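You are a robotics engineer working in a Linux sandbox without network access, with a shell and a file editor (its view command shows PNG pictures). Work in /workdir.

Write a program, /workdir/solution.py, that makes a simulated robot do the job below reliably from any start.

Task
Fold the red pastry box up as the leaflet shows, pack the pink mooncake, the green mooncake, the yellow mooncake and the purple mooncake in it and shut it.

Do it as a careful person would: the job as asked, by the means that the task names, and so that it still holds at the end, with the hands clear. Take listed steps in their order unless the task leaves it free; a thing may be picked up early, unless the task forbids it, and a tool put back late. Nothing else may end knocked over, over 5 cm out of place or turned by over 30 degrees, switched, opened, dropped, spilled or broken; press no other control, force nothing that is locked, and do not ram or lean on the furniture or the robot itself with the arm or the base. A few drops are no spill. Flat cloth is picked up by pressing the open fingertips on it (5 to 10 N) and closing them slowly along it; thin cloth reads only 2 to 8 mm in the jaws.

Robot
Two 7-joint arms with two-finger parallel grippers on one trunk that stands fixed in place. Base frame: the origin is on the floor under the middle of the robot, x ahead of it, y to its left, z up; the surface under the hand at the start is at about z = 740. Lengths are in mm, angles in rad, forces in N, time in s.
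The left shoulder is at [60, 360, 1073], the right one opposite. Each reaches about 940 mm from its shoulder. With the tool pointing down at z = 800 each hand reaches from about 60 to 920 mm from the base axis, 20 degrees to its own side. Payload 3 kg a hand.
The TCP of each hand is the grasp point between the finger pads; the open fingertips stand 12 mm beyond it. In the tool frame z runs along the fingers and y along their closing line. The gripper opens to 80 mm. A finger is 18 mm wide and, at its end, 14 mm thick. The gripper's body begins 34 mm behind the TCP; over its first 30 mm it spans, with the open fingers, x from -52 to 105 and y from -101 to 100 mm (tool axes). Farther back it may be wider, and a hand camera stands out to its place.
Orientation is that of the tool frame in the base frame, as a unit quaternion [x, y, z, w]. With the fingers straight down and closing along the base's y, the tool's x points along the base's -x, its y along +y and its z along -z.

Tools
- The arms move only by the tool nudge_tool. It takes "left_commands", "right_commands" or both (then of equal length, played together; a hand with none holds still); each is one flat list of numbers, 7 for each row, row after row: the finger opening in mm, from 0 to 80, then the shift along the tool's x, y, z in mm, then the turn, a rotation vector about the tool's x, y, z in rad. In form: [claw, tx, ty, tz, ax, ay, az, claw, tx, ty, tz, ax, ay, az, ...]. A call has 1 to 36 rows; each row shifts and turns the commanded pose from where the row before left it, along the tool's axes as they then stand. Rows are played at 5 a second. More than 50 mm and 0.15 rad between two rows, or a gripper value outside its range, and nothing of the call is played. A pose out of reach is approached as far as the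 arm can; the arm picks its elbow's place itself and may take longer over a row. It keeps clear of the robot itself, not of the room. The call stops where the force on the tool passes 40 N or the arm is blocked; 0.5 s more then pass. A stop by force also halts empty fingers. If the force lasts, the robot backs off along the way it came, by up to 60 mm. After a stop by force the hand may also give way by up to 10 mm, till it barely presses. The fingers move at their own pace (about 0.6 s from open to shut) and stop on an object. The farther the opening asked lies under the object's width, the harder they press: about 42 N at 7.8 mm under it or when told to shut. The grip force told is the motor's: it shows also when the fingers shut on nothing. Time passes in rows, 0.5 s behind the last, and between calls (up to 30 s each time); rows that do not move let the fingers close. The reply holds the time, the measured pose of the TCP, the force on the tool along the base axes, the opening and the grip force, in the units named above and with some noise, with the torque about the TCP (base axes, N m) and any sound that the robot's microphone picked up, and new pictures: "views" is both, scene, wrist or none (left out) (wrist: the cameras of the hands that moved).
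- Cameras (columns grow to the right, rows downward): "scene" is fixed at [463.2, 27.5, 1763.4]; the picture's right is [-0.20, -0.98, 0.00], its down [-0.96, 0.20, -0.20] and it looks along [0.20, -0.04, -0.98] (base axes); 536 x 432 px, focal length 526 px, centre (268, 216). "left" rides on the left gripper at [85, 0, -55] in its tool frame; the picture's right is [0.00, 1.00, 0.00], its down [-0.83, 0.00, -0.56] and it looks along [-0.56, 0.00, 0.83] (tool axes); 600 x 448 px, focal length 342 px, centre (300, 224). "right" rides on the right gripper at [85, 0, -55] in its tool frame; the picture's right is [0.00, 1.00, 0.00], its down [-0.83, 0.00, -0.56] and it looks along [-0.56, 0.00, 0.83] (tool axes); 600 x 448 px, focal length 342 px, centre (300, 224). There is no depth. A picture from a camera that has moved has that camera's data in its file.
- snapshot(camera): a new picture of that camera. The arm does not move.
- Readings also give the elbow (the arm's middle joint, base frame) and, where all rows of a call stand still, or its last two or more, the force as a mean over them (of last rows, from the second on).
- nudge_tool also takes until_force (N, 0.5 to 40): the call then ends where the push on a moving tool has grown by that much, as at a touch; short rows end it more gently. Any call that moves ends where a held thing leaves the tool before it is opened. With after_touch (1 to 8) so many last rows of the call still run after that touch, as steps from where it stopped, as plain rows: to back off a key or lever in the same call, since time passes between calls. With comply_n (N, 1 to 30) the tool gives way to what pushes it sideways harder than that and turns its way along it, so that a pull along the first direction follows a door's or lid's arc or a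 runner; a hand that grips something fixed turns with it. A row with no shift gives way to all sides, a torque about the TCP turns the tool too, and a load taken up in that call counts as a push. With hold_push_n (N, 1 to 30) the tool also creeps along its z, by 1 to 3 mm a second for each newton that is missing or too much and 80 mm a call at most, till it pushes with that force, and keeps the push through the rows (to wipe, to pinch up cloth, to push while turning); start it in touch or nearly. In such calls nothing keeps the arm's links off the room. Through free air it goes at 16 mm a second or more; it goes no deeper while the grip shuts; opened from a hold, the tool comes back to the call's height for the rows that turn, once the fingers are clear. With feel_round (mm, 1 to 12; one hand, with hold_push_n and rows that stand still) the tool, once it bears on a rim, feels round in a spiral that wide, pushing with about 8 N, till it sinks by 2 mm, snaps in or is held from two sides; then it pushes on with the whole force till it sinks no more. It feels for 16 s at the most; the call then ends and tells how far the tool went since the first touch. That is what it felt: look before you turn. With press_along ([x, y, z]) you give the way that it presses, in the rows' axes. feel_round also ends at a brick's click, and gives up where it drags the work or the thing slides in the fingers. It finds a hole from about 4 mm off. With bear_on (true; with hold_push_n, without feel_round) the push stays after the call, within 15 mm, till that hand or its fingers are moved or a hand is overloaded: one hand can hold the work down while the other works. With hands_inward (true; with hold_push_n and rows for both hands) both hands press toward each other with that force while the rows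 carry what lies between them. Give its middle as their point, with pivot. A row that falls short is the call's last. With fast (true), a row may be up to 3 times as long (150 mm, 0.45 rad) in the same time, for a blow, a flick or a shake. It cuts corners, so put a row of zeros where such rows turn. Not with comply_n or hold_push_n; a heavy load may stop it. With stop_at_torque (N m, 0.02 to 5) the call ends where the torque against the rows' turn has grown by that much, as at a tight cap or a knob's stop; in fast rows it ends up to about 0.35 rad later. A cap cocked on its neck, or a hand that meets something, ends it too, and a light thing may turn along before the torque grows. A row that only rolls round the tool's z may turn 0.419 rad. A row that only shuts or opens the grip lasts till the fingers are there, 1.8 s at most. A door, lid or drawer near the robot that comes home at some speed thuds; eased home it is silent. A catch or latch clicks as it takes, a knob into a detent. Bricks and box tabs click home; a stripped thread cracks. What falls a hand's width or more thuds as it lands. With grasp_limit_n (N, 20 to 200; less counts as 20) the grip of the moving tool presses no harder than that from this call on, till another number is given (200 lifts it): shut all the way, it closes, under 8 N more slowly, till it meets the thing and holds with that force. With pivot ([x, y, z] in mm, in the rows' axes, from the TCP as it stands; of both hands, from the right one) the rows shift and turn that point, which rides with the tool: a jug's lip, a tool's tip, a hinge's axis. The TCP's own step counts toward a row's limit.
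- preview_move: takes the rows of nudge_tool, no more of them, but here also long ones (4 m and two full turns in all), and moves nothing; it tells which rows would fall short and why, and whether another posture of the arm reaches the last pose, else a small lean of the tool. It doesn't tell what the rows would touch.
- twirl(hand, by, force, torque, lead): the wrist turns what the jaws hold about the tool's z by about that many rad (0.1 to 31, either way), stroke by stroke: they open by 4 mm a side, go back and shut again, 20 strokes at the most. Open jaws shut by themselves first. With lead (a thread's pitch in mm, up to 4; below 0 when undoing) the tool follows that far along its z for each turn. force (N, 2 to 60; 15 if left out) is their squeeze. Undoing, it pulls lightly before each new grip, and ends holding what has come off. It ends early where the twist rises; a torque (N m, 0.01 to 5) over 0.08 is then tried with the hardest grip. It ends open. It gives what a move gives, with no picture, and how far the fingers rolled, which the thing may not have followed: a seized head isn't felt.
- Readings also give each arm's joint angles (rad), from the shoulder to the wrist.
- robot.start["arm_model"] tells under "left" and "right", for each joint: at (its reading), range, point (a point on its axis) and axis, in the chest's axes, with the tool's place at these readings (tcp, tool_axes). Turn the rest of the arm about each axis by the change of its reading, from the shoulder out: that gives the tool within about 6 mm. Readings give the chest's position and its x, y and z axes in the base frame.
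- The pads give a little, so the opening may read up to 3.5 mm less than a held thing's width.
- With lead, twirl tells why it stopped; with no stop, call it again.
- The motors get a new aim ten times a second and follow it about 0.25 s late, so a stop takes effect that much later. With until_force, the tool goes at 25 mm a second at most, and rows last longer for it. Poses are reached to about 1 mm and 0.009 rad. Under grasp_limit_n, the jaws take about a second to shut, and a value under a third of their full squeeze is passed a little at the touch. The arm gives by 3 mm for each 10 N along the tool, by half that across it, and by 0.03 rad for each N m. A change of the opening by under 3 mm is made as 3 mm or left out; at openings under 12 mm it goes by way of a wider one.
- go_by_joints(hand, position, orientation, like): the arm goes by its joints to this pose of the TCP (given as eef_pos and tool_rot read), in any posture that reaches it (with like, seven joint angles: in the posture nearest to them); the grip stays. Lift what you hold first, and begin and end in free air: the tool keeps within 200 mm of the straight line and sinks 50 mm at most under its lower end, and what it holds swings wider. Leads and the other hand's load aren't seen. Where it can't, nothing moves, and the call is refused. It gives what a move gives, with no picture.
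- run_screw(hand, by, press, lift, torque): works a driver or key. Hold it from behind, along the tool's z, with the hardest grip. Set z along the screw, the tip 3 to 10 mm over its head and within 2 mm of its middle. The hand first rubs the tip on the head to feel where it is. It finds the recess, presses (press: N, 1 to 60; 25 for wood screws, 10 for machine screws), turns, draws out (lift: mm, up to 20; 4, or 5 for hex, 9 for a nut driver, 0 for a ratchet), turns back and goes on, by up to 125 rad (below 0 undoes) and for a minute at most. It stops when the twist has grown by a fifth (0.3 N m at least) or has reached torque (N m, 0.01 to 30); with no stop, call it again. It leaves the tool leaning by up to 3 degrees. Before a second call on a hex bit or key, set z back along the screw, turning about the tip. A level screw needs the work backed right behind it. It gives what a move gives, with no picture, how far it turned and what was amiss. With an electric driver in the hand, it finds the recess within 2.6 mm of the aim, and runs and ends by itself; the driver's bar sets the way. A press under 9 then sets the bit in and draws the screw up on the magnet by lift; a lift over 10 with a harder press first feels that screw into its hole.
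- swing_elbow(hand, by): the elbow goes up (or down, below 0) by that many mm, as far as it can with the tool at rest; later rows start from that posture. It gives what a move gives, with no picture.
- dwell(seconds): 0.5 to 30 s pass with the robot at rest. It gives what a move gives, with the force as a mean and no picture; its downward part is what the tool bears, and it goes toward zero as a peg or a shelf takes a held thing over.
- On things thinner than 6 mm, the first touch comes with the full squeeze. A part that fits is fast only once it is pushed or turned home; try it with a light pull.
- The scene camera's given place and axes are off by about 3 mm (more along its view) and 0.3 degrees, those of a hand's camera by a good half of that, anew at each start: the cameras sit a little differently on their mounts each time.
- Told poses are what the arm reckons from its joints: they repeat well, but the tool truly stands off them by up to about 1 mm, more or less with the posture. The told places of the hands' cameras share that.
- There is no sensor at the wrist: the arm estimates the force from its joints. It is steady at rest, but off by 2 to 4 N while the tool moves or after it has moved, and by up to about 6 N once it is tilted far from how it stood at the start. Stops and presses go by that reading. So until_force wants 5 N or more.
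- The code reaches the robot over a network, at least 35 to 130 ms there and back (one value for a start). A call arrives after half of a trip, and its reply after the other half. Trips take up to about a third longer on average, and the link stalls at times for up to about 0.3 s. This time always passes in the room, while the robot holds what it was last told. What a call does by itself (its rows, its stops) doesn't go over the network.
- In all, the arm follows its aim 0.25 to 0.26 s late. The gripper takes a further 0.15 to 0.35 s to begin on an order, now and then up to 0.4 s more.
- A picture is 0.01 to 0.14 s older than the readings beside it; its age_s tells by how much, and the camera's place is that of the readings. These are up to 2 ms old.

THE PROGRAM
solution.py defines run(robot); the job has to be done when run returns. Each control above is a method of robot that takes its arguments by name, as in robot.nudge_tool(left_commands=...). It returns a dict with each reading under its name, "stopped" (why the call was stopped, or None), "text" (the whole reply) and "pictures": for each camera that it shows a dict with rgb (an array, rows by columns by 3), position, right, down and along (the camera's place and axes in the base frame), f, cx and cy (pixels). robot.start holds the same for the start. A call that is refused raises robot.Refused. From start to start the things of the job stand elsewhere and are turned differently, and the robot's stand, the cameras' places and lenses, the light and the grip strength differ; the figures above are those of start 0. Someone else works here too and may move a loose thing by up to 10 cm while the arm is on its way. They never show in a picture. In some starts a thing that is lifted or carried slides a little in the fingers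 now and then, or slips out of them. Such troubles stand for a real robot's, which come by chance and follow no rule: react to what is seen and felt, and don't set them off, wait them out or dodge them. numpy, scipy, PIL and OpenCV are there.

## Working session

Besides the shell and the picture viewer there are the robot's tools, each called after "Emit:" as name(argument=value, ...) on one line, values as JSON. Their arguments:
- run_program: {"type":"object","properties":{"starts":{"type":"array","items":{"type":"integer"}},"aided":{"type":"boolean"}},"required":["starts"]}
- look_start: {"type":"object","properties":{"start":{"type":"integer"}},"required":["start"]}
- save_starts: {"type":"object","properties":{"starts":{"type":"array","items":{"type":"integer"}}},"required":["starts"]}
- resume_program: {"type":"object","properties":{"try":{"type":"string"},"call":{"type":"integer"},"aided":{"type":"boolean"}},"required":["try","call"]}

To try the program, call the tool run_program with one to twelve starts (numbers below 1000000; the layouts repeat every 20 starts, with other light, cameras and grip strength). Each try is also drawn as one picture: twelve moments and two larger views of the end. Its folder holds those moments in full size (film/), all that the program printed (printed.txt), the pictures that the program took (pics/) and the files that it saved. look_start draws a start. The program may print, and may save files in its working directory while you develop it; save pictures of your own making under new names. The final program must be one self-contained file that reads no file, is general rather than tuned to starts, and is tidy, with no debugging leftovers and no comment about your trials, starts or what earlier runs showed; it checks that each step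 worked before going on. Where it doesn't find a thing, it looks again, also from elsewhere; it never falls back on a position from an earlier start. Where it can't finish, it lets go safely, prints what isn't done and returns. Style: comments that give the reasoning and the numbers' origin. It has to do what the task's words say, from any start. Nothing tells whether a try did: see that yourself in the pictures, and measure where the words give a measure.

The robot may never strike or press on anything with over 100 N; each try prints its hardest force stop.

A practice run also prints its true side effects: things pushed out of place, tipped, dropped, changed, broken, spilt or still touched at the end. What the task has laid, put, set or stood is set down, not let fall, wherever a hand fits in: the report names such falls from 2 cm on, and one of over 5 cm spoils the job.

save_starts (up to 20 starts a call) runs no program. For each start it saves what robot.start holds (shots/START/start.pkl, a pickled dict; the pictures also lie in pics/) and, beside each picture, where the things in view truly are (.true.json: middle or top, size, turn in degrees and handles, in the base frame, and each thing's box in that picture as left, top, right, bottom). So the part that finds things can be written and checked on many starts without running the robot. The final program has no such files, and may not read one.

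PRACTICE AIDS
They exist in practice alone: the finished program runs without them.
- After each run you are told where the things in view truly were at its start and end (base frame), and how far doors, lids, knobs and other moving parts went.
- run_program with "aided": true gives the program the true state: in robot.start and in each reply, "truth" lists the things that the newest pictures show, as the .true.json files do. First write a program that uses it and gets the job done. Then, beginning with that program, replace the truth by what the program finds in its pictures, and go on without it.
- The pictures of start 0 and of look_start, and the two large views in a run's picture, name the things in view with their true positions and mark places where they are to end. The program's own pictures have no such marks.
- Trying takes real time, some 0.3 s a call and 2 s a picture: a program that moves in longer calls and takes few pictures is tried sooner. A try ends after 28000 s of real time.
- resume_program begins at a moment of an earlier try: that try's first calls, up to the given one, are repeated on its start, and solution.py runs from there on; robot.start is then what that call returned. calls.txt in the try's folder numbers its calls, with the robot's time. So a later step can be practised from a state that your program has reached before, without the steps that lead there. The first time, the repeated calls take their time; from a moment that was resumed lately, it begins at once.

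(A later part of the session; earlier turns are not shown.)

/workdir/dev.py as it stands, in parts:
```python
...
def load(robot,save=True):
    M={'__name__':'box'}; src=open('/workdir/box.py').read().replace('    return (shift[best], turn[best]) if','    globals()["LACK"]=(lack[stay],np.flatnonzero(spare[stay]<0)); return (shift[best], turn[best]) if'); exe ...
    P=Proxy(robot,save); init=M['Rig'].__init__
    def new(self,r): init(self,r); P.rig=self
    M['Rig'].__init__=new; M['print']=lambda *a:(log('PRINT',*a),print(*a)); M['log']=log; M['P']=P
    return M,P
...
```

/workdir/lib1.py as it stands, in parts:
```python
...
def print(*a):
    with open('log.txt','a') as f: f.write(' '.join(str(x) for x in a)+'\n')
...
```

```bash
cd /workdir && cat src/a_model.py && cat st lg && cat whole.py
```

```text
"""Fold the red pastry box, pack the four mooncakes in it and shut it.

Lengths are in mm, forces in N and angles in degrees unless a name says otherwise.

Most places are given in the box's frame: its origin lies on the board under the middle of the
box's floor, u runs across the blank away from the robot, v along it toward the lid, z up.  The
hand on the lid's side is the "rear" hand, the other one the "front" hand.  As a rule one hand
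holds the card down while the other folds it.
"""
from collections import namedtuple
from contextlib import suppress
from functools import partial

import cv2
import numpy as np
from scipy.spatial import cKDTree
from scipy.spatial.transform import Rotation

HANDS = ("left", "right")
CAKES = ("pink", "green", "yellow", "purple")
Z = np.array([0.0, 0.0, 1.0])

# The room: the task gives the table's height, the rest is the size of the things on it.
TABLE_Z = 740.0
BOARD_Z = 749.0
BOARD_HALF = np.array([160.0, 380.0])
CAKE_RADIUS, CAKE_HEIGHT = 23.5, 22.0
CARD = 3.0
LEAFLET_HALF, LEAFLET_HEIGHT, LEAFLET_SLOPE = 210.0, 265.0, 0.51  # an A3 sheet that leans back by 27

# The gripper, from the robot's description: the tips stand 12 beyond the TCP, and a finger is 18
# wide and, pad included, 13.5 thick at its tip.
TIP, FINGER_HALF, FINGER = 12.0, 9.0, 13.5
SHOULDER = {"left": np.array([60.0, 360.0, 1073.0]), "right": np.array([60.0, -360.0, 1073.0])}
# The arm gives 3 mm for 10 N along the tool; pads and card add a little.
STIFFNESS = 2.6
# The lightest grip on offer.  It holds card well, and lets it slide in the jaws at some 25 N.
CARD_GRIP, NO_GRIP_LIMIT = 20.0, 200.0


class Trouble(Exception):
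    """Something that keeps the present step from being finished."""


def sin(degrees):
    return np.sin(np.radians(degrees))


def cos(degrees):
    return np.cos(np.radians(degrees))


def unit(vector):
    return np.asarray(vector, float) / np.linalg.norm(vector)


def turned(rotvec_rad):
    return Rotation.from_rotvec(np.asarray(rotvec_rad, float)).as_matrix()


def turn_between(first, second):
    """The rotation vector (rad, in the first one's axes) from one orientation to another."""
    return Rotation.from_matrix(first.T @ second).as_rotvec()


def wrapped(degrees):
    return (degrees + 180) % 360 - 180


def pointing_down(toward_camera):
    """The tool's axes with the fingers straight down and the camera on the given side."""
    x = unit(toward_camera)
    return np.column_stack([x, np.cross(-Z, x), -Z])


# ----------------------------------------------------------------------------------- the blank

Panel = namedtuple("Panel", "parent hinge outward outline")
Pose = namedtuple("Pose", "p R w")  # the TCP, the tool's axes and the opening

# The blank's creases and lengths, measured on its outline.
SIDE_U, WALL = 76.5, 53.0
EAR_V = 78.3
END_V = 81.5
INNER_END_V = -192.0
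LID_V, LID = 134.7, 153.0
FLAP_V, FLAP = 287.6, 43.4
WING_U, WING = 72.0, 43.0
RIM = WALL + 1.5


def blank_panels():
    """Each panel with its parent, a point of its crease, the way it extends, and its outline."""
    def strip(half, v0, v1):
        return [(-half, v0), (half, v0), (half, v1), (-half, v1)]

    panels = {
        "floor": Panel(None, None, None, strip(SIDE_U, -END_V, END_V)),
        "front wall": Panel("floor", (0, -END_V), (0, -1), strip(77.5, -134.5, -END_V)),
        "wall top": Panel("front wall", (0, -134.5), (0, -1), strip(74, -141.3, -134.5)),
        "inner wall": Panel("wall top", (0, -141.3), (0, -1),
                            [(-70.7, -191.7), (70.7, -191.7), (74, -141.3), (-74, -141.3)]),
        "back wall": Panel("floor", (0, END_V), (0, 1), strip(77.5, END_V, LID_V)),
        "lid": Panel("back wall", (0, LID_V), (0, 1), strip(72.5, LID_V, FLAP_V)),
        "flap": Panel("lid", (0, FLAP_V), (0, 1),
                      [(-67, FLAP_V), (67, FLAP_V), (55.5, 331.7), (-55.5, 331.7)]),
    }
    wall = [(SIDE_U, -79), (129.6, -79), (129.6, 79), (SIDE_U, 79)]
    ear = [(80, EAR_V), (127.3, EAR_V), (127.3, 118), (117, 137.6), (80, 137.6)]
    wing = [(WING_U, 141), (84.3, 146), (95, 156), (106.7, 172.7), (116.5, 192), (116.7, 263),
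            (WING_U, 281)]
    for side, s in (("near", -1), ("far", 1)):
        panels[f"{side} wall"] = Panel("floor", (s * SIDE_U, 0), (s, 0),
                                       [(s * u, v) for u, v in wall])
        panels[f"{side} wing"] = Panel("lid", (s * WING_U, 0), (s, 0),
                                       [(s * u, v) for u, v in wing])
        for end, e in (("front", -1), ("back", 1)):
            panels[f"{side} {end} ear"] = Panel(f"{side} wall", (0, e * EAR_V), (0, e),
                                                [(s * u, e * v) for u, v in ear])
    return panels


PANELS = blank_panels()
CREASES = [name for name, panel in PANELS.items() if panel.parent]
SLABS = {name: np.array([(u, v, z) for z in (0, CARD) for u, v in panel.outline], float)
         for name, panel in PANELS.items()}
SIDE_NAME = {-1: "near", 1: "far"}


class Frame:
    """A frame on the board: its origin, and the heading of its v axis in the base frame."""

    def __init__(self, x, y, heading):
        self.place = np.array([x, y, heading], float)
        self.origin = np.array([x, y, BOARD_Z])
        self.v = np.array([cos(heading), sin(heading), 0.0])
        self.u = np.cross(self.v, Z) * (1 if self.v[1] > 0 else -1)
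        self.axes = np.array([self.u, self.v, Z])

    def way(self, u, v, z=0.0):
        return np.array([u, v, z]) @ self.axes

    def point(self, u, v, z=0.0):
        return self.origin + self.way(u, v, z)

    def local(self, points):
        return (np.asarray(points) - self.origin) @ self.axes.T


class Box(Frame):
    """The box's place and the angles of its creases (0 is flat)."""

    def __init__(self, x, y, heading, angles=None):
        super().__init__(x, y, heading)
        self.angles = dict(angles or dict.fromkeys(CREASES, 0.0))
        self.rear, self.front = HANDS if self.v[1] > 0 else HANDS[::-1]

    def folded(self, angles):
        return Box(*self.place, {**self.angles, **angles})

    def shape(self):
        """The corners of every panel, in the box's frame."""
        moves, corners = {None: (np.eye(3), np.zeros(3))}, {}
        for name, panel in PANELS.items():
            R, t = moves[panel.parent]
            if panel.parent:
                out, angle = np.array([*panel.outward, 0.0]), self.angles[name]
                hinge = np.array([*panel.hinge, CARD / 2])
                fold = (np.eye(3) + (cos(angle) - 1) * (np.outer(out, out) + np.outer(Z, Z))
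                        + sin(angle) * (np.outer(Z, out) - np.outer(out, Z)))
                R, t = R @ fold, t + R @ (hinge - fold @ hinge)
            moves[name] = R, t
            corners[name] = SLABS[name] @ R.T + t
        return corners

    def corners(self):
        """The corners of every panel, in the base frame."""
        return [self.origin + c @ self.axes for c in self.shape().values()]

    def tool(self, camera, lean=(0, 0)):
        """The tool's axes, fingers down: its camera toward (u, v), its wrist leant to (u, v)."""
        return turned(np.radians(np.cross(Z, self.way(*lean)))) @ pointing_down(self.way(*camera))

    def pose(self, place, R, w=0.0, at=(0, 0, TIP)):
        """The pose that puts the tool's point `at` on the box's point `place`."""
        return Pose(self.point(*place) - R @ np.array(at, float), R, w)


#!/bin/bash
# st run step [lines]: the log of one step
d=$(ls -d /workdir/runs/$1* | tail -1); echo $d
awk -v s="STEP $2 " 'index($0,"STEP ")==1{p=(index($0,s)==1)} p' $d/log.txt | sed "s, stops so far=[^|]*N,," | grep -v "t0 \(left\|right\|scene\) | $" | sed 's/; the commanded pose.*| /| /; s/stopped in row.*STOP/STOP/' | cut -c1-${W:-150} | tail -n +${F:-1} | head -${3:-200}
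#!/bin/bash
for d in $(ls -d /workdir/runs/*/ | sort | tail -${1:-1}); do echo $d; cut -c1-${W:-200} $d/log.txt | grep -E "${G:-.}"; tail -5 $d/printed.txt; done
import sys; sys.path.insert(0,'/workdir')
import dev
def run(robot): dev.main(robot)
```

```bash
cd /workdir && W=170 ./st 092_start126 16 140; cat runs/092_start126/printed.txt; ls runs/092_start126 | head -30
```

```text
/workdir/runs/092_start126
STEP 16 shutting the lid call 561
562 travel<pin:634 t994 l e1,-1,0 F-1,-1,-1 r e-1,1,0 F-2,3,0 | 
563 hold<pin:644 t995 r e-1,1,-1 F-2,1,0 | 
564 hold<pin:647 t996 r e0,1,5 F-2,4,10 | 
565 hold<pin:649 t997 r e1,0,9 F-4,2,22 | 
FIT moved 2.3 err 2.0,-0.5,0.2 
567 travel<raise_lid:634 t999 l e1,-1,0 F-2,1,0 (r e1,0,9 F-3,2,22 | 
568 travel<raise_lid:634 t1002 l e1,0,0 F-1,-1,-2 (r e1,0,9 F-2,2,22 | 
569 raise_lid<shut:1431 t1002 l e0,-2,0 F-2,0,-1 (r e1,0,9 F-2,2,22 | 
570 raise_lid<shut:1431 t1003 l e1,-1,0 F-2,0,0 (r e1,0,9 F-2,2,22 | 
571 raise_lid<shut:1431 t1004 l e1,-1,0 F-3,0,0 (r e1,0,9 F-2,2,21 | 
572 raise_lid<shut:1431 t1005 l e0,-2,0 F-2,0,1 (r e1,0,9 F-2,2,22 | 
573 raise_lid<shut:1431 t1006 l e0,-1,0 F-2,1,0 (r e1,0,9 F-2,2,22 | 
574 raise_lid<shut:1431 t1006 l e0,-1,1 F-2,1,1 (r e1,0,9 F-2,2,22 | 
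575 raise_lid<shut:1431 t1007 l e1,-1,1 F-2,2,0 (r e1,0,9 F-2,2,22 | 
576 raise_lid<shut:1431 t1008 l e1,0,0 F-3,2,0 stopped in row 1 (right hand)=the force on the tool passed its limit at 40 N (the readings are from after the stop)| FL=77
PRINT shutting the lid: stopped in row 1 (right hand): the force on the tool passed its limit at 40 N (the readings are from after the stop); the commanded pose is now th
577 let_go:1509 t1010 l e1,-1,0 F-2,1,-1 | 
578 let_go:1510 t1012 l e1,0,-1 F-3,1,0 | 
579 let_go:1509 t1013 r e-1,1,-1 F0,2,-1 | 
580 let_go:1510 t1015 r e-1,1,-1 F-2,4,-4 | 
581 travel<pin:634 t1017 l e1,-1,1 F-1,-1,-1 r e-1,1,0 F-2,3,0 | 
582 hold<pin:644 t1018 r e0,1,1 F-1,2,-2 | 
583 hold<pin:647 t1019 r e0,2,5 F-4,3,8 | 
584 hold<pin:649 t1020 r e2,1,10 F-2,3,20 | 
FIT moved 0.5 err 2.1,-1.0,1.5 
586 travel<raise_lid:634 t1022 l e1,0,0 F-2,1,1 (r e2,1,10 F-1,2,21 | 
587 travel<raise_lid:634 t1025 l e1,-1,0 F-3,2,-1 (r e2,1,10 F-1,2,21 | 
588 raise_lid<shut:1431 t1025 l e1,-1,0 F-3,2,0 (r e2,1,10 F-1,2,21 | 
589 raise_lid<shut:1431 t1026 l e1,-1,0 F-2,2,0 (r e2,1,10 F-1,2,21 | 
590 raise_lid<shut:1431 t1027 l e1,0,0 F-2,2,0 (r e2,1,10 F-1,2,21 | 
591 raise_lid<shut:1431 t1028 l e1,-1,0 F-2,1,0 (r e2,1,10 F-1,2,21 | 
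592 raise_lid<shut:1431 t1029 l e1,-1,0 F-2,1,0 (r e2,1,10 F-1,2,21 | 
593 raise_lid<shut:1431 t1029 l e1,-2,1 F-2,2,-1 (r e2,1,10 F-1,2,21 | 
594 raise_lid<shut:1431 t1030 l e1,-1,0 F-2,2,-1 (r e2,1,10 F-1,2,21 | 
595 raise_lid<shut:1431 t1031 l e1,-1,0 F-2,1,-1 (r e2,1,10 F-1,2,21 | 
596 raise_lid<shut:1431 t1032 l e1,-1,0 F-2,3,0 (r e2,1,10 F0,2,21 | FL=79
597 raise_lid<shut:1431 t1033 l e1,-1,1 F-1,2,0 (r e2,1,10 F-1,2,21 | FL=83
598 raise_lid<shut:1431 t1034 l e1,-1,1 F-2,2,1 (r e2,1,10 F0,2,21 | FL=89 LID=-0
599 raise_lid<shut:1431 t1034 l e1,-1,1 F-1,1,1 (r e2,1,10 F0,2,21 | FL=92
600 raise_lid<shut:1431 t1035 l e1,-1,1 F0,1,1 (r e2,1,10 F-1,2,21 | FL=97
PRINT shutting the lid: the lid's end was not felt
601 let_go:1509 t1037 l e1,-1,1 F-1,1,1 (r e2,1,10 F-1,2,21 | 
602 let_go:1510 t1040 l e2,-1,0 F-2,2,0 (r e2,1,10 F-1,2,21 | FL=76
603 let_go:1509 t1041 r e0,1,0 F-1,2,-2 | 
604 let_go:1510 t1043 r e0,1,0 F0,3,-2 | 
605 travel<pin:634 t1045 l e1,-1,1 F-1,-1,1 r e-1,0,0 F0,1,-1 | 
606 hold<pin:644 t1046 r e-1,2,0 F-1,2,-2 | 
607 hold<pin:647 t1047 r e0,2,5 F0,4,10 w60.2/0.6 | 
608 hold<pin:649 t1048 r e0,1,9 F-5,2,24 | 
FIT moved 0.7 err 1.4,-1.1,1.5 
610 travel<raise_lid:634 t1050 l e0,-1,-1 F-1,0,0 (r e0,1,9 F-5,3,24 | 
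611 travel<raise_lid:634 t1053 l e0,0,0 F-2,1,1 (r e0,1,9 F-5,3,24 | 
612 raise_lid<shut:1431 t1054 l e2,-1,0 F-3,2,1 (r e0,1,9 F-5,3,23 | 
613 raise_lid<shut:1431 t1054 l e1,-1,0 F-2,2,2 (r e0,1,9 F-5,3,23 | 
614 raise_lid<shut:1431 t1055 l e1,-1,0 F-2,2,1 (r e0,1,9 F-5,3,24 | 
615 raise_lid<shut:1431 t1056 l e1,0,0 F-1,1,1 (r e0,1,9 F-4,3,23 | 
616 raise_lid<shut:1431 t1057 l e1,-1,1 F-1,1,0 (r e0,1,9 F-5,3,23 | 
617 raise_lid<shut:1431 t1058 l e1,-1,0 F-2,1,1 (r e0,1,9 F-4,3,23 | 
618 raise_lid<shut:1431 t1058 l e1,0,1 F-2,1,0 (r e0,1,9 F-4,3,23 | 
619 raise_lid<shut:1431 t1059 l e2,-1,0 F-2,1,1 (r e0,1,9 F-4,3,23 | 
620 raise_lid<shut:1431 t1060 l e1,0,1 F-1,2,0 (r e0,1,9 F-5,3,24 | FL=80
621 raise_lid<shut:1431 t1061 l e1,-1,1 F-1,1,0 (r e0,1,9 F-4,3,23 | FL=86
622 raise_lid<shut:1431 t1061 l e1,0,0 F-1,2,-1 (r e0,1,9 F-4,3,23 | FL=91
623 raise_lid<shut:1431 t1062 l e1,0,0 F-2,2,0 (r e0,1,9 F-5,3,24 | FL=95
624 raise_lid<shut:1431 t1063 l e1,0,1 F-2,1,0 (r e0,1,9 F-4,3,23 | FL=98
PRINT shutting the lid: the lid's end was not felt
625 let_go:1509 t1064 l e1,-1,1 F-3,1,0 (r e0,1,9 F-4,3,23 | FL=96
626 let_go:1510 t1067 l e1,0,1 F-3,1,0 (r e0,1,9 F-4,2,23 | FL=75
627 let_go:1509 t1068 r e-1,1,0 F-1,3,0 | 
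628 let_go:1510 t1070 r e-1,1,1 F-1,2,-1 | 
629 travel<pin:634 t1072 l e2,0,0 F-1,0,0 r e-1,1,-1 F-1,2,-1 | 
630 hold<pin:644 t1073 r e-1,0,1 F1,3,-2 | 
631 hold<pin:647 t1074 r e0,0,5 F-3,3,10 | 
632 hold<pin:649 t1075 r e1,0,9 F-2,2,23 | 
FIT moved 0.2 err 1.0,-1.1,1.6 
634 travel<raise_lid:634 t1077 l e1,-1,1 F-1,-1,1 (r e1,0,9 F-1,2,23 | 
635 travel<raise_lid:634 t1080 l e1,0,-1 F0,1,0 (r e1,0,9 F-1,2,23 | 
636 raise_lid<shut:1431 t1080 l e1,-1,0 F0,1,0 (r e1,0,9 F-1,2,22 | 
637 raise_lid<shut:1431 t1081 l e0,-1,0 F0,1,1 (r e1,0,9 F-1,2,23 | 
638 raise_lid<shut:1431 t1082 l e1,-1,0 F-1,2,0 (r e1,0,9 F-1,2,23 | 
639 raise_lid<shut:1431 t1083 l e0,-1,0 F-2,1,0 (r e1,0,9 F-1,2,23 | 
640 raise_lid<shut:1431 t1084 l e0,-1,0 F-3,2,0 (r e1,0,9 F-1,2,23 | 
641 raise_lid<shut:1431 t1084 l e0,-1,0 F-3,2,0 (r e1,0,9 F-1,2,23 | 
642 raise_lid<shut:1431 t1085 l e1,-1,0 F-2,3,0 (r e1,0,9 F-1,2,22 | 
643 raise_lid<shut:1431 t1086 l e1,-1,0 F-2,3,0 (r e1,0,9 F-1,2,22 | 
644 raise_lid<shut:1431 t1087 l e1,-1,1 F-3,4,0 (r e1,0,9 F-2,2,23 | FL=81
645 raise_lid<shut:1431 t1088 l e0,-1,1 F-2,3,-1 (r e1,0,9 F-1,2,22 | FL=86
646 raise_lid<shut:1431 t1088 l e1,0,0 F-2,3,-1 (r e1,0,9 F-1,2,23 | FL=90
647 raise_lid<shut:1431 t1089 l e1,-1,1 F-2,3,0 (r e1,0,9 F-1,2,23 | FL=96
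648 raise_lid<shut:1431 t1090 l e1,-1,1 F-3,3,0 (r e1,0,9 F-1,2,23 | FL=100
PRINT shutting the lid: the lid's end was not felt
649 let_go:1509 t1091 l e0,-1,0 F-2,2,0 (r e1,0,9 F-1,2,23 | 
650 let_go:1510 t1094 l e0,0,1 F0,0,0 (r e1,0,9 F-1,2,22 | FL=75
651 let_go:1509 t1095 r e-1,0,0 F-1,2,-1 | 
652 let_go:1510 t1097 r e-2,0,1 F-2,4,-1 | 
FAILED shutting the lid
shutting the lid: stopped in row 1 (right hand): the force on the tool passed its limit at 40 N (the readings are from after the stop); the commanded pose is now the measured one
shutting the lid: the lid's end was not felt
shutting the lid: the lid's end was not felt
shutting the lid: the lid's end was not felt
calls.txt
film
film.png
log.txt
pics
printed.txt
s013.pkl
s018.pkl
s033.pkl
s038.pkl
s047.pkl
s052.pkl
s067.pkl
s072.pkl
s077.pkl
s085.pkl
s093.pkl
s098.pkl
s103.pkl
s111.pkl
s119.pkl
s124.pkl
s133.pkl
s137.pkl
s183.pkl
s186.pkl
s191.pkl
s201.pkl
s206.pkl
s215.pkl
```

```bash
cd /workdir && W=190 ./st 092_start126 15 60; ls runs/092_start126/film; W=170 ./st 092_start130 16 30
```

```text
/workdir/runs/092_start126
STEP 15 the back wall call 543
544 travel<overview:634 t958 l e1,-1,1 F0,0,0 r e-1,2,0 F-2,0,0 | 
FIT moved 1.2 err 1.6,-2.2,0.1 back wall 0(0)
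547 travel<back_wall:634 t964 l e0,-1,0 F0,0,1 r e-1,0,0 F-2,2,-2 | 
548 pinch<back_wall:656 t966 r e-1,1,0 F-1,2,-2 w3.0/23.9 | 
549 back_wall:1412 t968 r e-1,0,6 F-4,1,16 w3.0/23.7 | 
550 pinch<back_wall:656 t970 l e0,-1,0 F-3,-2,1 w3.0/24.1 (r e-1,0,6 F-3,0,15 | lW=90
551 back_wall:1414 t973 l e1,0,0 F0,2,-7 w3.0/24.1 (r e1,1,6 F-2,3,14 | LID=-10 BW=60 box=606,-127,751,347,t0 pi=640,-106,764,t0 ye=587,-94,764,t0 pu=574,-148,764,t0
552 dwell<back_wall:561 t977 (r e1,0,6 F-2,2,15 | gr=628,-160,764,t0
553 back_wall:1416 t978 l e1,-1,0 F0,0,0 (r e1,0,6 F-3,2,15 | LID=-2 BW=16
554 back_wall:1417 t979 l e0,0,0 F0,-2,0 (r e1,0,6 F-2,2,14 | 
555 travel<back_wall:634 t981 l e1,-1,1 F1,-1,-2 (r e0,0,6 F-3,2,15 | 
556 unpinch<back_wall:664 t982 r e-1,0,0 F-2,3,-1 w3.0/23.6 | 
557 unpinch<back_wall:665 t983 r e-1,0,0 F-2,3,-2 | 
558 unpinch<back_wall:666 t985 r e-2,1,0 F-1,3,-2 | 
559 travel<overview:634 t989 l e1,0,0 F0,-1,-2 r e-1,1,0 F-2,0,0 | 
FIT moved 3.0 err 1.3,-2.6,0.3 back wall 16(16)
00_0s.png
01_39s.png
02_84s.png
03_127s.png
04_190s.png
05_276s.png
06_438s.png
07_607s.png
08_769s.png
09_866s.png
10_995s.png
11_1097s.png
/workdir/runs/092_start130
STEP 16 shutting the lid call 509
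510 travel<pin:634 t945 l e-1,1,0 F0,0,1 r e1,-1,0 F0,2,-1 | 
511 hold<pin:644 t946 l e0,1,0 F1,0,2 | 
512 hold<pin:647 t947 l e1,0,5 F1,0,16 | 
513 hold<pin:649 t948 l e0,0,7 F-4,0,24 | 
FIT moved 1.2 err 0.3,1.2,-0.0 
515 travel<raise_lid:634 t950 (l e0,0,7 F-3,0,24 r e0,-2,0 F0,0,0 | 
516 travel<raise_lid:634 t952 (l e0,0,7 F-3,0,24 r e0,0,0 F0,-1,-1 | 
517 raise_lid<shut:1431 t953 (l e0,0,7 F-3,1,24 r e1,-1,0 F0,-1,0 | 
518 raise_lid<shut:1431 t954 (l e0,0,7 F-3,0,24 r e0,-1,0 F-1,0,-1 | 
519 raise_lid<shut:1431 t955 (l e0,0,7 F-3,0,24 r e1,-1,0 F0,-1,0 | 
520 raise_lid<shut:1431 t956 (l e0,0,7 F-3,0,24 r e0,-1,-1 F0,-1,-1 | 
521 raise_lid<shut:1431 t957 (l e0,0,7 F-3,0,24 r e0,-1,0 F0,0,0 | 
522 raise_lid<shut:1431 t957 (l e0,0,7 F-3,0,24 r e0,-1,0 F0,0,0 | 
523 raise_lid<shut:1431 t958 (l e0,0,7 F-2,0,23 r e1,-1,0 F0,0,1 | 
524 raise_lid<shut:1431 t959 (l e0,0,7 F-3,0,24 r e1,-2,0 F-1,-2,0 | 
525 raise_lid<shut:1431 t960 (l e0,0,7 F-2,0,23 r e1,-4,1 F-2,-7,1 | 
526 raise_lid<shut:1450 t964 (l e1,1,7 F-2,0,23 r e0,-1,-1 F1,-2,0 | LID=8
527 raise_lid<shut:1452 t967 (l e1,1,7 F-2,-1,24 r e1,-1,0 F0,-1,0 | LID=49 BW=91
528 lower_lid<shut:1473 t970 (l e1,1,7 F-2,0,24 r e0,-1,0 F-1,-1,1 | 
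529 lower_lid<shut:1474 t973 (l e1,1,7 F-1,-1,24 r e0,0,-1 F1,-1,0 | 
530 lower_lid<shut:1475 t975 (l e1,1,7 F-1,-1,25 r e1,0,-1 F0,-2,0 | LID=57
531 lower_lid<shut:1476 t977 l e0,0,0 F1,1,1 | 
532 lower_lid<shut:1477 t979 r e1,0,0 F0,0,2 w79.9/0.6 | LID=70 gr=460,247,763,t0 pu=461,193,763,t0
533 lower_lid<shut:1479 t982 l e0,0,1 F0,2,1 | FL=103 LID=72
534 lower_lid<shut:1480 t984 l e0,0,0 F1,2,2 r e1,-1,-1 F0,0,0 | LID=78
535 lower_lid<shut:1482 t985 r e1,-1,-1 F-2,-3,2 | LID=82
536 lower_lid<shut:1483 t988 l e0,0,1 F0,1,1 | FL=95
537 lower_lid<shut:1484 t990 r e1,-1,-1 F-1,0,1 | FL=87 LID=93
538 dwell<lower_lid:561 t994 | 
```

View /workdir/runs/092_start126/film.png

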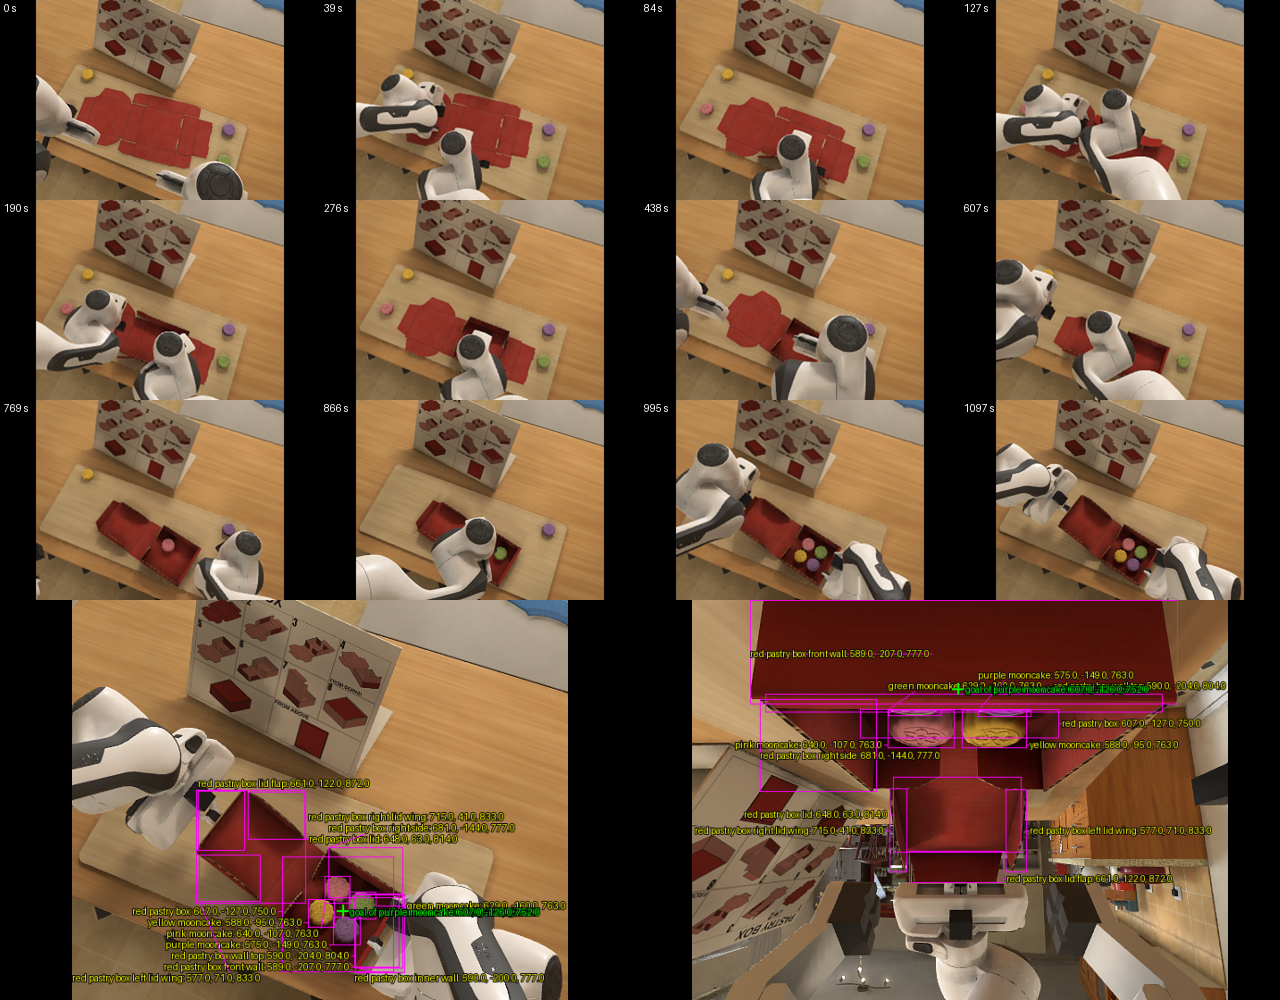

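```bash
cd /workdir && cat dev.py && ls runs/092_start126/*.pkl | tail -8
```

```text
"""dev wrapper: proxy robot that logs, saves views with truth"""
import sys,pickle,inspect,numpy as np,os
np.set_printoptions(precision=1,suppress=True,linewidth=200)
def log(*a):
    with open('log.txt','a') as f: f.write(' '.join(str(x) for x in a)+'\n')
def ii(x): return ','.join('%d'%round(a) for a in x)
SH={'inner wall':'IW','wall top':'WT','front wall':'FW','left lid wing':'lW','right lid wing':'rW','right front ear':'rFE','left front ear':'lFE','right back ear':'rBE','left back ear':'lBE','lid flap':'FL','lid':'LID','back wall':'BW','right side':'rS','left side':'lS'}
KNOWN={'stops so far','stopped','text','t','chest position','chest axes','pictures','truth','heard','taken'}
class Proxy:
    def __init__(s,robot,save=True):
        s.r=robot; s.start=robot.start; s.Refused=robot.Refused; s.T={}; s.now={}; s.old={}; s.n=0; s.rig=None; s.save=save; s.note(robot.start); s.age={}
    def note(s,rep):
        s.now={}
        for t in rep.get('truth') or []:
            n=t['name'].replace('red pastry box','').strip(); n=SH.get(n,n or 'box'); s.T[n]=t; s.now[n]=t
    def state(s):
        o=[]
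        for k in SH.values():
            if k in s.now and abs(s.now[k]['now']-s.old.get(k,0))>1.9: s.old[k]=s.now[k]['now']; o.append(f"{k}={s.old[k]:.0f}")
        b=s.now.get('box')
        if b:
            q=np.array([*b['centre'],b['yaw']%360,b['tilt']])
            if abs(q-s.old.get('box',0)).max()>1: s.old['box']=q; o.append('box=%.0f,%.0f,%.0f,%.0f,t%.0f'%tuple(q))
        for k,t in s.now.items():
            if k.endswith('mooncake') and 'goal' not in k:
                q=np.array([*t['centre'],t['tilt']])
                if abs(q-s.old.get(k,0)).max()>2: s.old[k]=q; o.append(k[:2]+'=%.0f,%.0f,%.0f,t%.0f'%tuple(q))
        return ' '.join(o)
    def pose(s):
        """true x,y,heading from the newest truth"""
        N=s.now
        if 'box' not in N: return None
        t=N['box']; a=np.radians(t['yaw']); A=[(0,0)];B=[t['centre'][:2]]
        flat=abs(N.get('BW',{'now':9})['now'])<2
        for n,q,ok in (('FW',(0,-81.5),1),('BW',(0,81.5),1),('rS',(76.5,0),1),('lS',(-76.5,0),1),('LID',(0,134.7),flat),('FL',(0,287.6),flat)):
            if n in N and ok: A.append(q);B.append(N[n]['pivot'][:2])
        A=np.array(A)@[1,1j];B=np.array(B)@[1,1j]
        r=((B-B.mean())*np.conj(A-A.mean())).sum()+3000*np.exp(1j*a); r/=abs(r); o=B.mean()-r*A.mean()
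        return np.array([o.real,o.imag,np.degrees(np.angle(r))+90])
    def where(s):
        o=[]; f=sys._getframe(2)
        while f:
            if f.f_code.co_filename.endswith('box.py') and f.f_code.co_name not in ('play','move','run','view','<listcomp>','<lambda>','attempt','<dictcomp>'): o.append((f.f_code.co_name,f.f_lineno))
            f=f.f_back
        return '<'.join(n for n,_ in o[:2])+(':%d'%o[0][1] if o else '')
    def __getattr__(s,name):
        def call(**kw):
            rep=getattr(s.r,name)(**kw); s.n+=1
            if name=='preview_move': return rep
            s.note(rep); o=f"{s.n} {s.where()} t{rep.get('t',0):.0f}"
            if name=='snapshot':
                o+=' '+kw['camera']
                if s.save: pickle.dump(dict(cam=kw['camera'],pic=rep['pictures'][kw['camera']],truth=s.now,pose=s.pose(),where=s.where(),read={k:v for k,v in rep.items() if k[:4] in('left','righ')}),open(f'v{s.n:03d}.pkl','wb'))
            for h in ('left','right') if name!='snapshot' else ():
                F=np.array(rep[h+'_wrist_force']); moved=h+'_commands' in kw
                if s.rig and name!='snapshot' and (moved or np.linalg.norm(F)>8):
                    o+=f" {h[0] if moved else '('+h[0]} e{ii(np.array(rep[h+'_eef_pos'])-s.rig.aim[h].p)} F{ii(F)}"
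                    if moved and (rep[h+'_grasp_force']>.5 and s.rig.aim[h].w>1 or abs(rep[h+'_width']-s.rig.aim[h].w)>1): o+=f" w{rep[h+'_width']}/{rep[h+'_grasp_force']}"
            for k in rep:
                if k not in KNOWN and k[:4] not in ('left','righ'): o+=f' {k}={rep[k]}'
            if rep.get('heard'): o+=' heard='+rep['heard']
            if rep['stopped']: o+=' STOP '+rep['stopped'][:100]
            log(o,'|',s.state())
            return rep
        return call
def load(robot,save=True):
    M={'__name__':'box'}; src=open('/workdir/box.py').read().replace('    return (shift[best], turn[best]) if','    globals()["LACK"]=(lack[stay],np.flatnonzero(spare[stay]<0)); return (shift[best], turn[best]) if'); exec(compile(src,'/workdir/box.py','exec'),M)
    P=Proxy(robot,save); init=M['Rig'].__init__
    def new(self,r): init(self,r); P.rig=self
    M['Rig'].__init__=new; M['print']=lambda *a:(log('PRINT',*a),print(*a)); M['log']=log; M['P']=P
    return M,P
def true_angles(P,box):
    far='r' if np.cos(np.radians(P.T['box']['yaw']))>0 else 'l'; near='l' if far=='r' else 'r'
    N={'front wall':'FW','wall top':'WT','inner wall':'IW','back wall':'BW','lid':'LID','flap':'FL'}
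    for s,k in (('near',near),('far',far)): N.update({s+' wall':k+'S',s+' wing':k+'W',s+' front ear':k+'FE',s+' back ear':k+'BE'})
    return {n:P.T[k]['now'] for n,k in N.items() if k in P.T}
def main(robot,first=0,last=99,setup=None,tries=None):
    M,P=load(robot); Job=M['Job']; refit=Job.refit; plan=M['plan_place']
    def refit2(self,views,creases=()):
        b0=self.box; r=refit(self,views,creases); tp=P.pose(); o='FIT moved %.1f'%np.linalg.norm(b0.origin-self.box.origin)
        if tp is not None:
            e=self.box.place-tp; A=true_angles(P,self.box); o+=' err %.1f,%.1f,%.1f '%(e[0],e[1],M['wrapped'](e[2]))
            o+=' '.join('%s %.0f(%.0f)'%(c,self.box.angles[c],A.get(c,-999)) for c in creases)
        else: o+=' '+' '.join('%s %.0f'%(c,self.box.angles[c]) for c in creases)
        log(o); pickle.dump(dict(place=self.box.place,angles=self.box.angles,mounts=self.rig.mounts,board=self.board.place,leaflet=self.leaflet.place,cakes=self.cakes),open(f's{P.n:03d}.pkl','wb'))
        return r
    def plan2(*a,**k):
        r=plan(*a,**k); log('PLAN',r and '%.0f,%.0f,%.0fdeg'%(r[0].real,r[0].imag,np.degrees(r[1])),'lack',*M['LACK']); return r
    Job.refit=refit2; M['plan_place']=plan2
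    job=Job(P)
    if setup: setup(M,P,job)
    for i,(name,step) in list(enumerate(job.steps()))[first:last]:
        log('STEP',i,name,'call',P.n)
        if not job.attempt(name,step): log('FAILED',name); break
        if i==0: log('FIT survey err',job.box.place-P.pose() if P.pose() is not None else '', 'leaflet',job.board.local(job.leaflet.origin),list(job.cakes))
    else: log('DONE')
    P.snapshot(camera='scene')
def restore(run,n):
    def setup(M,P,job):
        import glob
        f=[f for f in sorted(glob.glob(f'/workdir/runs/{run}/s[0-9]*.pkl')) if int(f[-7:-4])<=n][-1]; S=pickle.load(open(f,'rb'))
        job.box=M['Box'](*S['place'],S['angles']); job.board=M['Frame'](*S['board']); job.leaflet=M['Frame'](*S['leaflet']); job.cakes=S['cakes']; P.n=n
        for c in S['mounts']: job.rig.mounts[c][:]=S['mounts'][c]
        for h in M['HANDS']: job.rig.aim[h]=job.rig.measured(h)._replace(w=float(np.clip(round(job.rig.measured(h).w),0,80)))
    return setup
runs/092_start126/v546.pkl
runs/092_start126/v560.pkl
runs/092_start126/v561.pkl
runs/092_start126/v566.pkl
runs/092_start126/v585.pkl
runs/092_start126/v609.pkl
runs/092_start126/v633.pkl
runs/092_start126/v653.pkl
```

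View /workdir/runs/092_start126/film/10_995s.png

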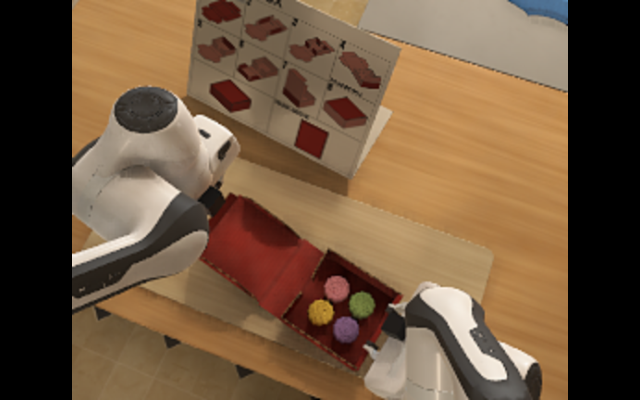

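```bash
cd /workdir && python3 -c "
import pickle
for r in ('092_start126',):
  for n in (560,561,566,585,609,633,653):
    d=pickle.load(open(f'runs/{r}/v{n}.pkl','rb'))
    print(n,d['cam'],{k:(v.get('now'),v['centre']) for k,v in d['truth'].items() if k in('BW','LID','FL','box')})
"; for r in runs/092_*; do echo $r; grep -A3 "back_wall:1416" $r/log.txt | cut -c1-140 | grep -o "BW=[0-9]*"; grep -c "raise_lid<shut:1431" $r/log.txt;  grep "back wall [0-9]" $r/log.txt | tail -1; done
```

```text
560 left {'box': (None, [606.0, -127.0, 750.0]), 'FL': (74.7, [667.0, 148.0, 823.0]), 'LID': (-2.2, [651.0, 75.0, 783.0])}
561 right {'box': (None, [606.0, -127.0, 750.0]), 'FL': (74.7, [667.0, 148.0, 823.0]), 'LID': (-2.2, [651.0, 75.0, 783.0])}
566 left {'box': (None, [606.0, -127.0, 750.0]), 'FL': (74.6, [667.0, 148.0, 824.0])}
585 left {'box': (None, [606.0, -127.0, 750.0]), 'FL': (75.0, [664.0, 135.0, 853.0])}
609 left {'box': (None, [606.0, -127.0, 750.0]), 'FL': (75.0, [664.0, 136.0, 851.0])}
633 left {'box': (None, [607.0, -127.0, 750.0]), 'FL': (75.1, [664.0, 135.0, 852.0])}
653 scene {'box': (None, [607.0, -127.0, 750.0]), 'FL': (76.7, [661.0, 122.0, 872.0]), 'LID': (0.9, [648.0, 63.0, 814.0])}
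runs/092_start120
BW=16
9
FIT moved 1.6 err 0.8,-1.7,-0.1 back wall 14(16)
runs/092_start123
BW=15
10
FIT moved 2.0 err 1.2,-1.1,-0.4 back wall 14(15)
runs/092_start126
BW=16
47
FIT moved 3.0 err 1.3,-2.6,0.3 back wall 16(16)
runs/092_start130
BW=16
9
FIT moved 1.3 err 0.6,-0.0,0.2 back wall 14(16)
runs/092_start132
BW=15
8
FIT moved 0.3 err -0.1,-0.3,0.2 back wall 14(15)
runs/092_start133
BW=15
10
FIT moved 2.1 err -0.2,0.5,0.4 back wall 14(15)
runs/092_start134
BW=16
9
FIT moved 1.6 err 0.0,1.2,0.1 back wall 14(16)
runs/092_start137
BW=16
10
FIT moved 1.6 err 0.9,0.9,-0.5 back wall 15(16)
```

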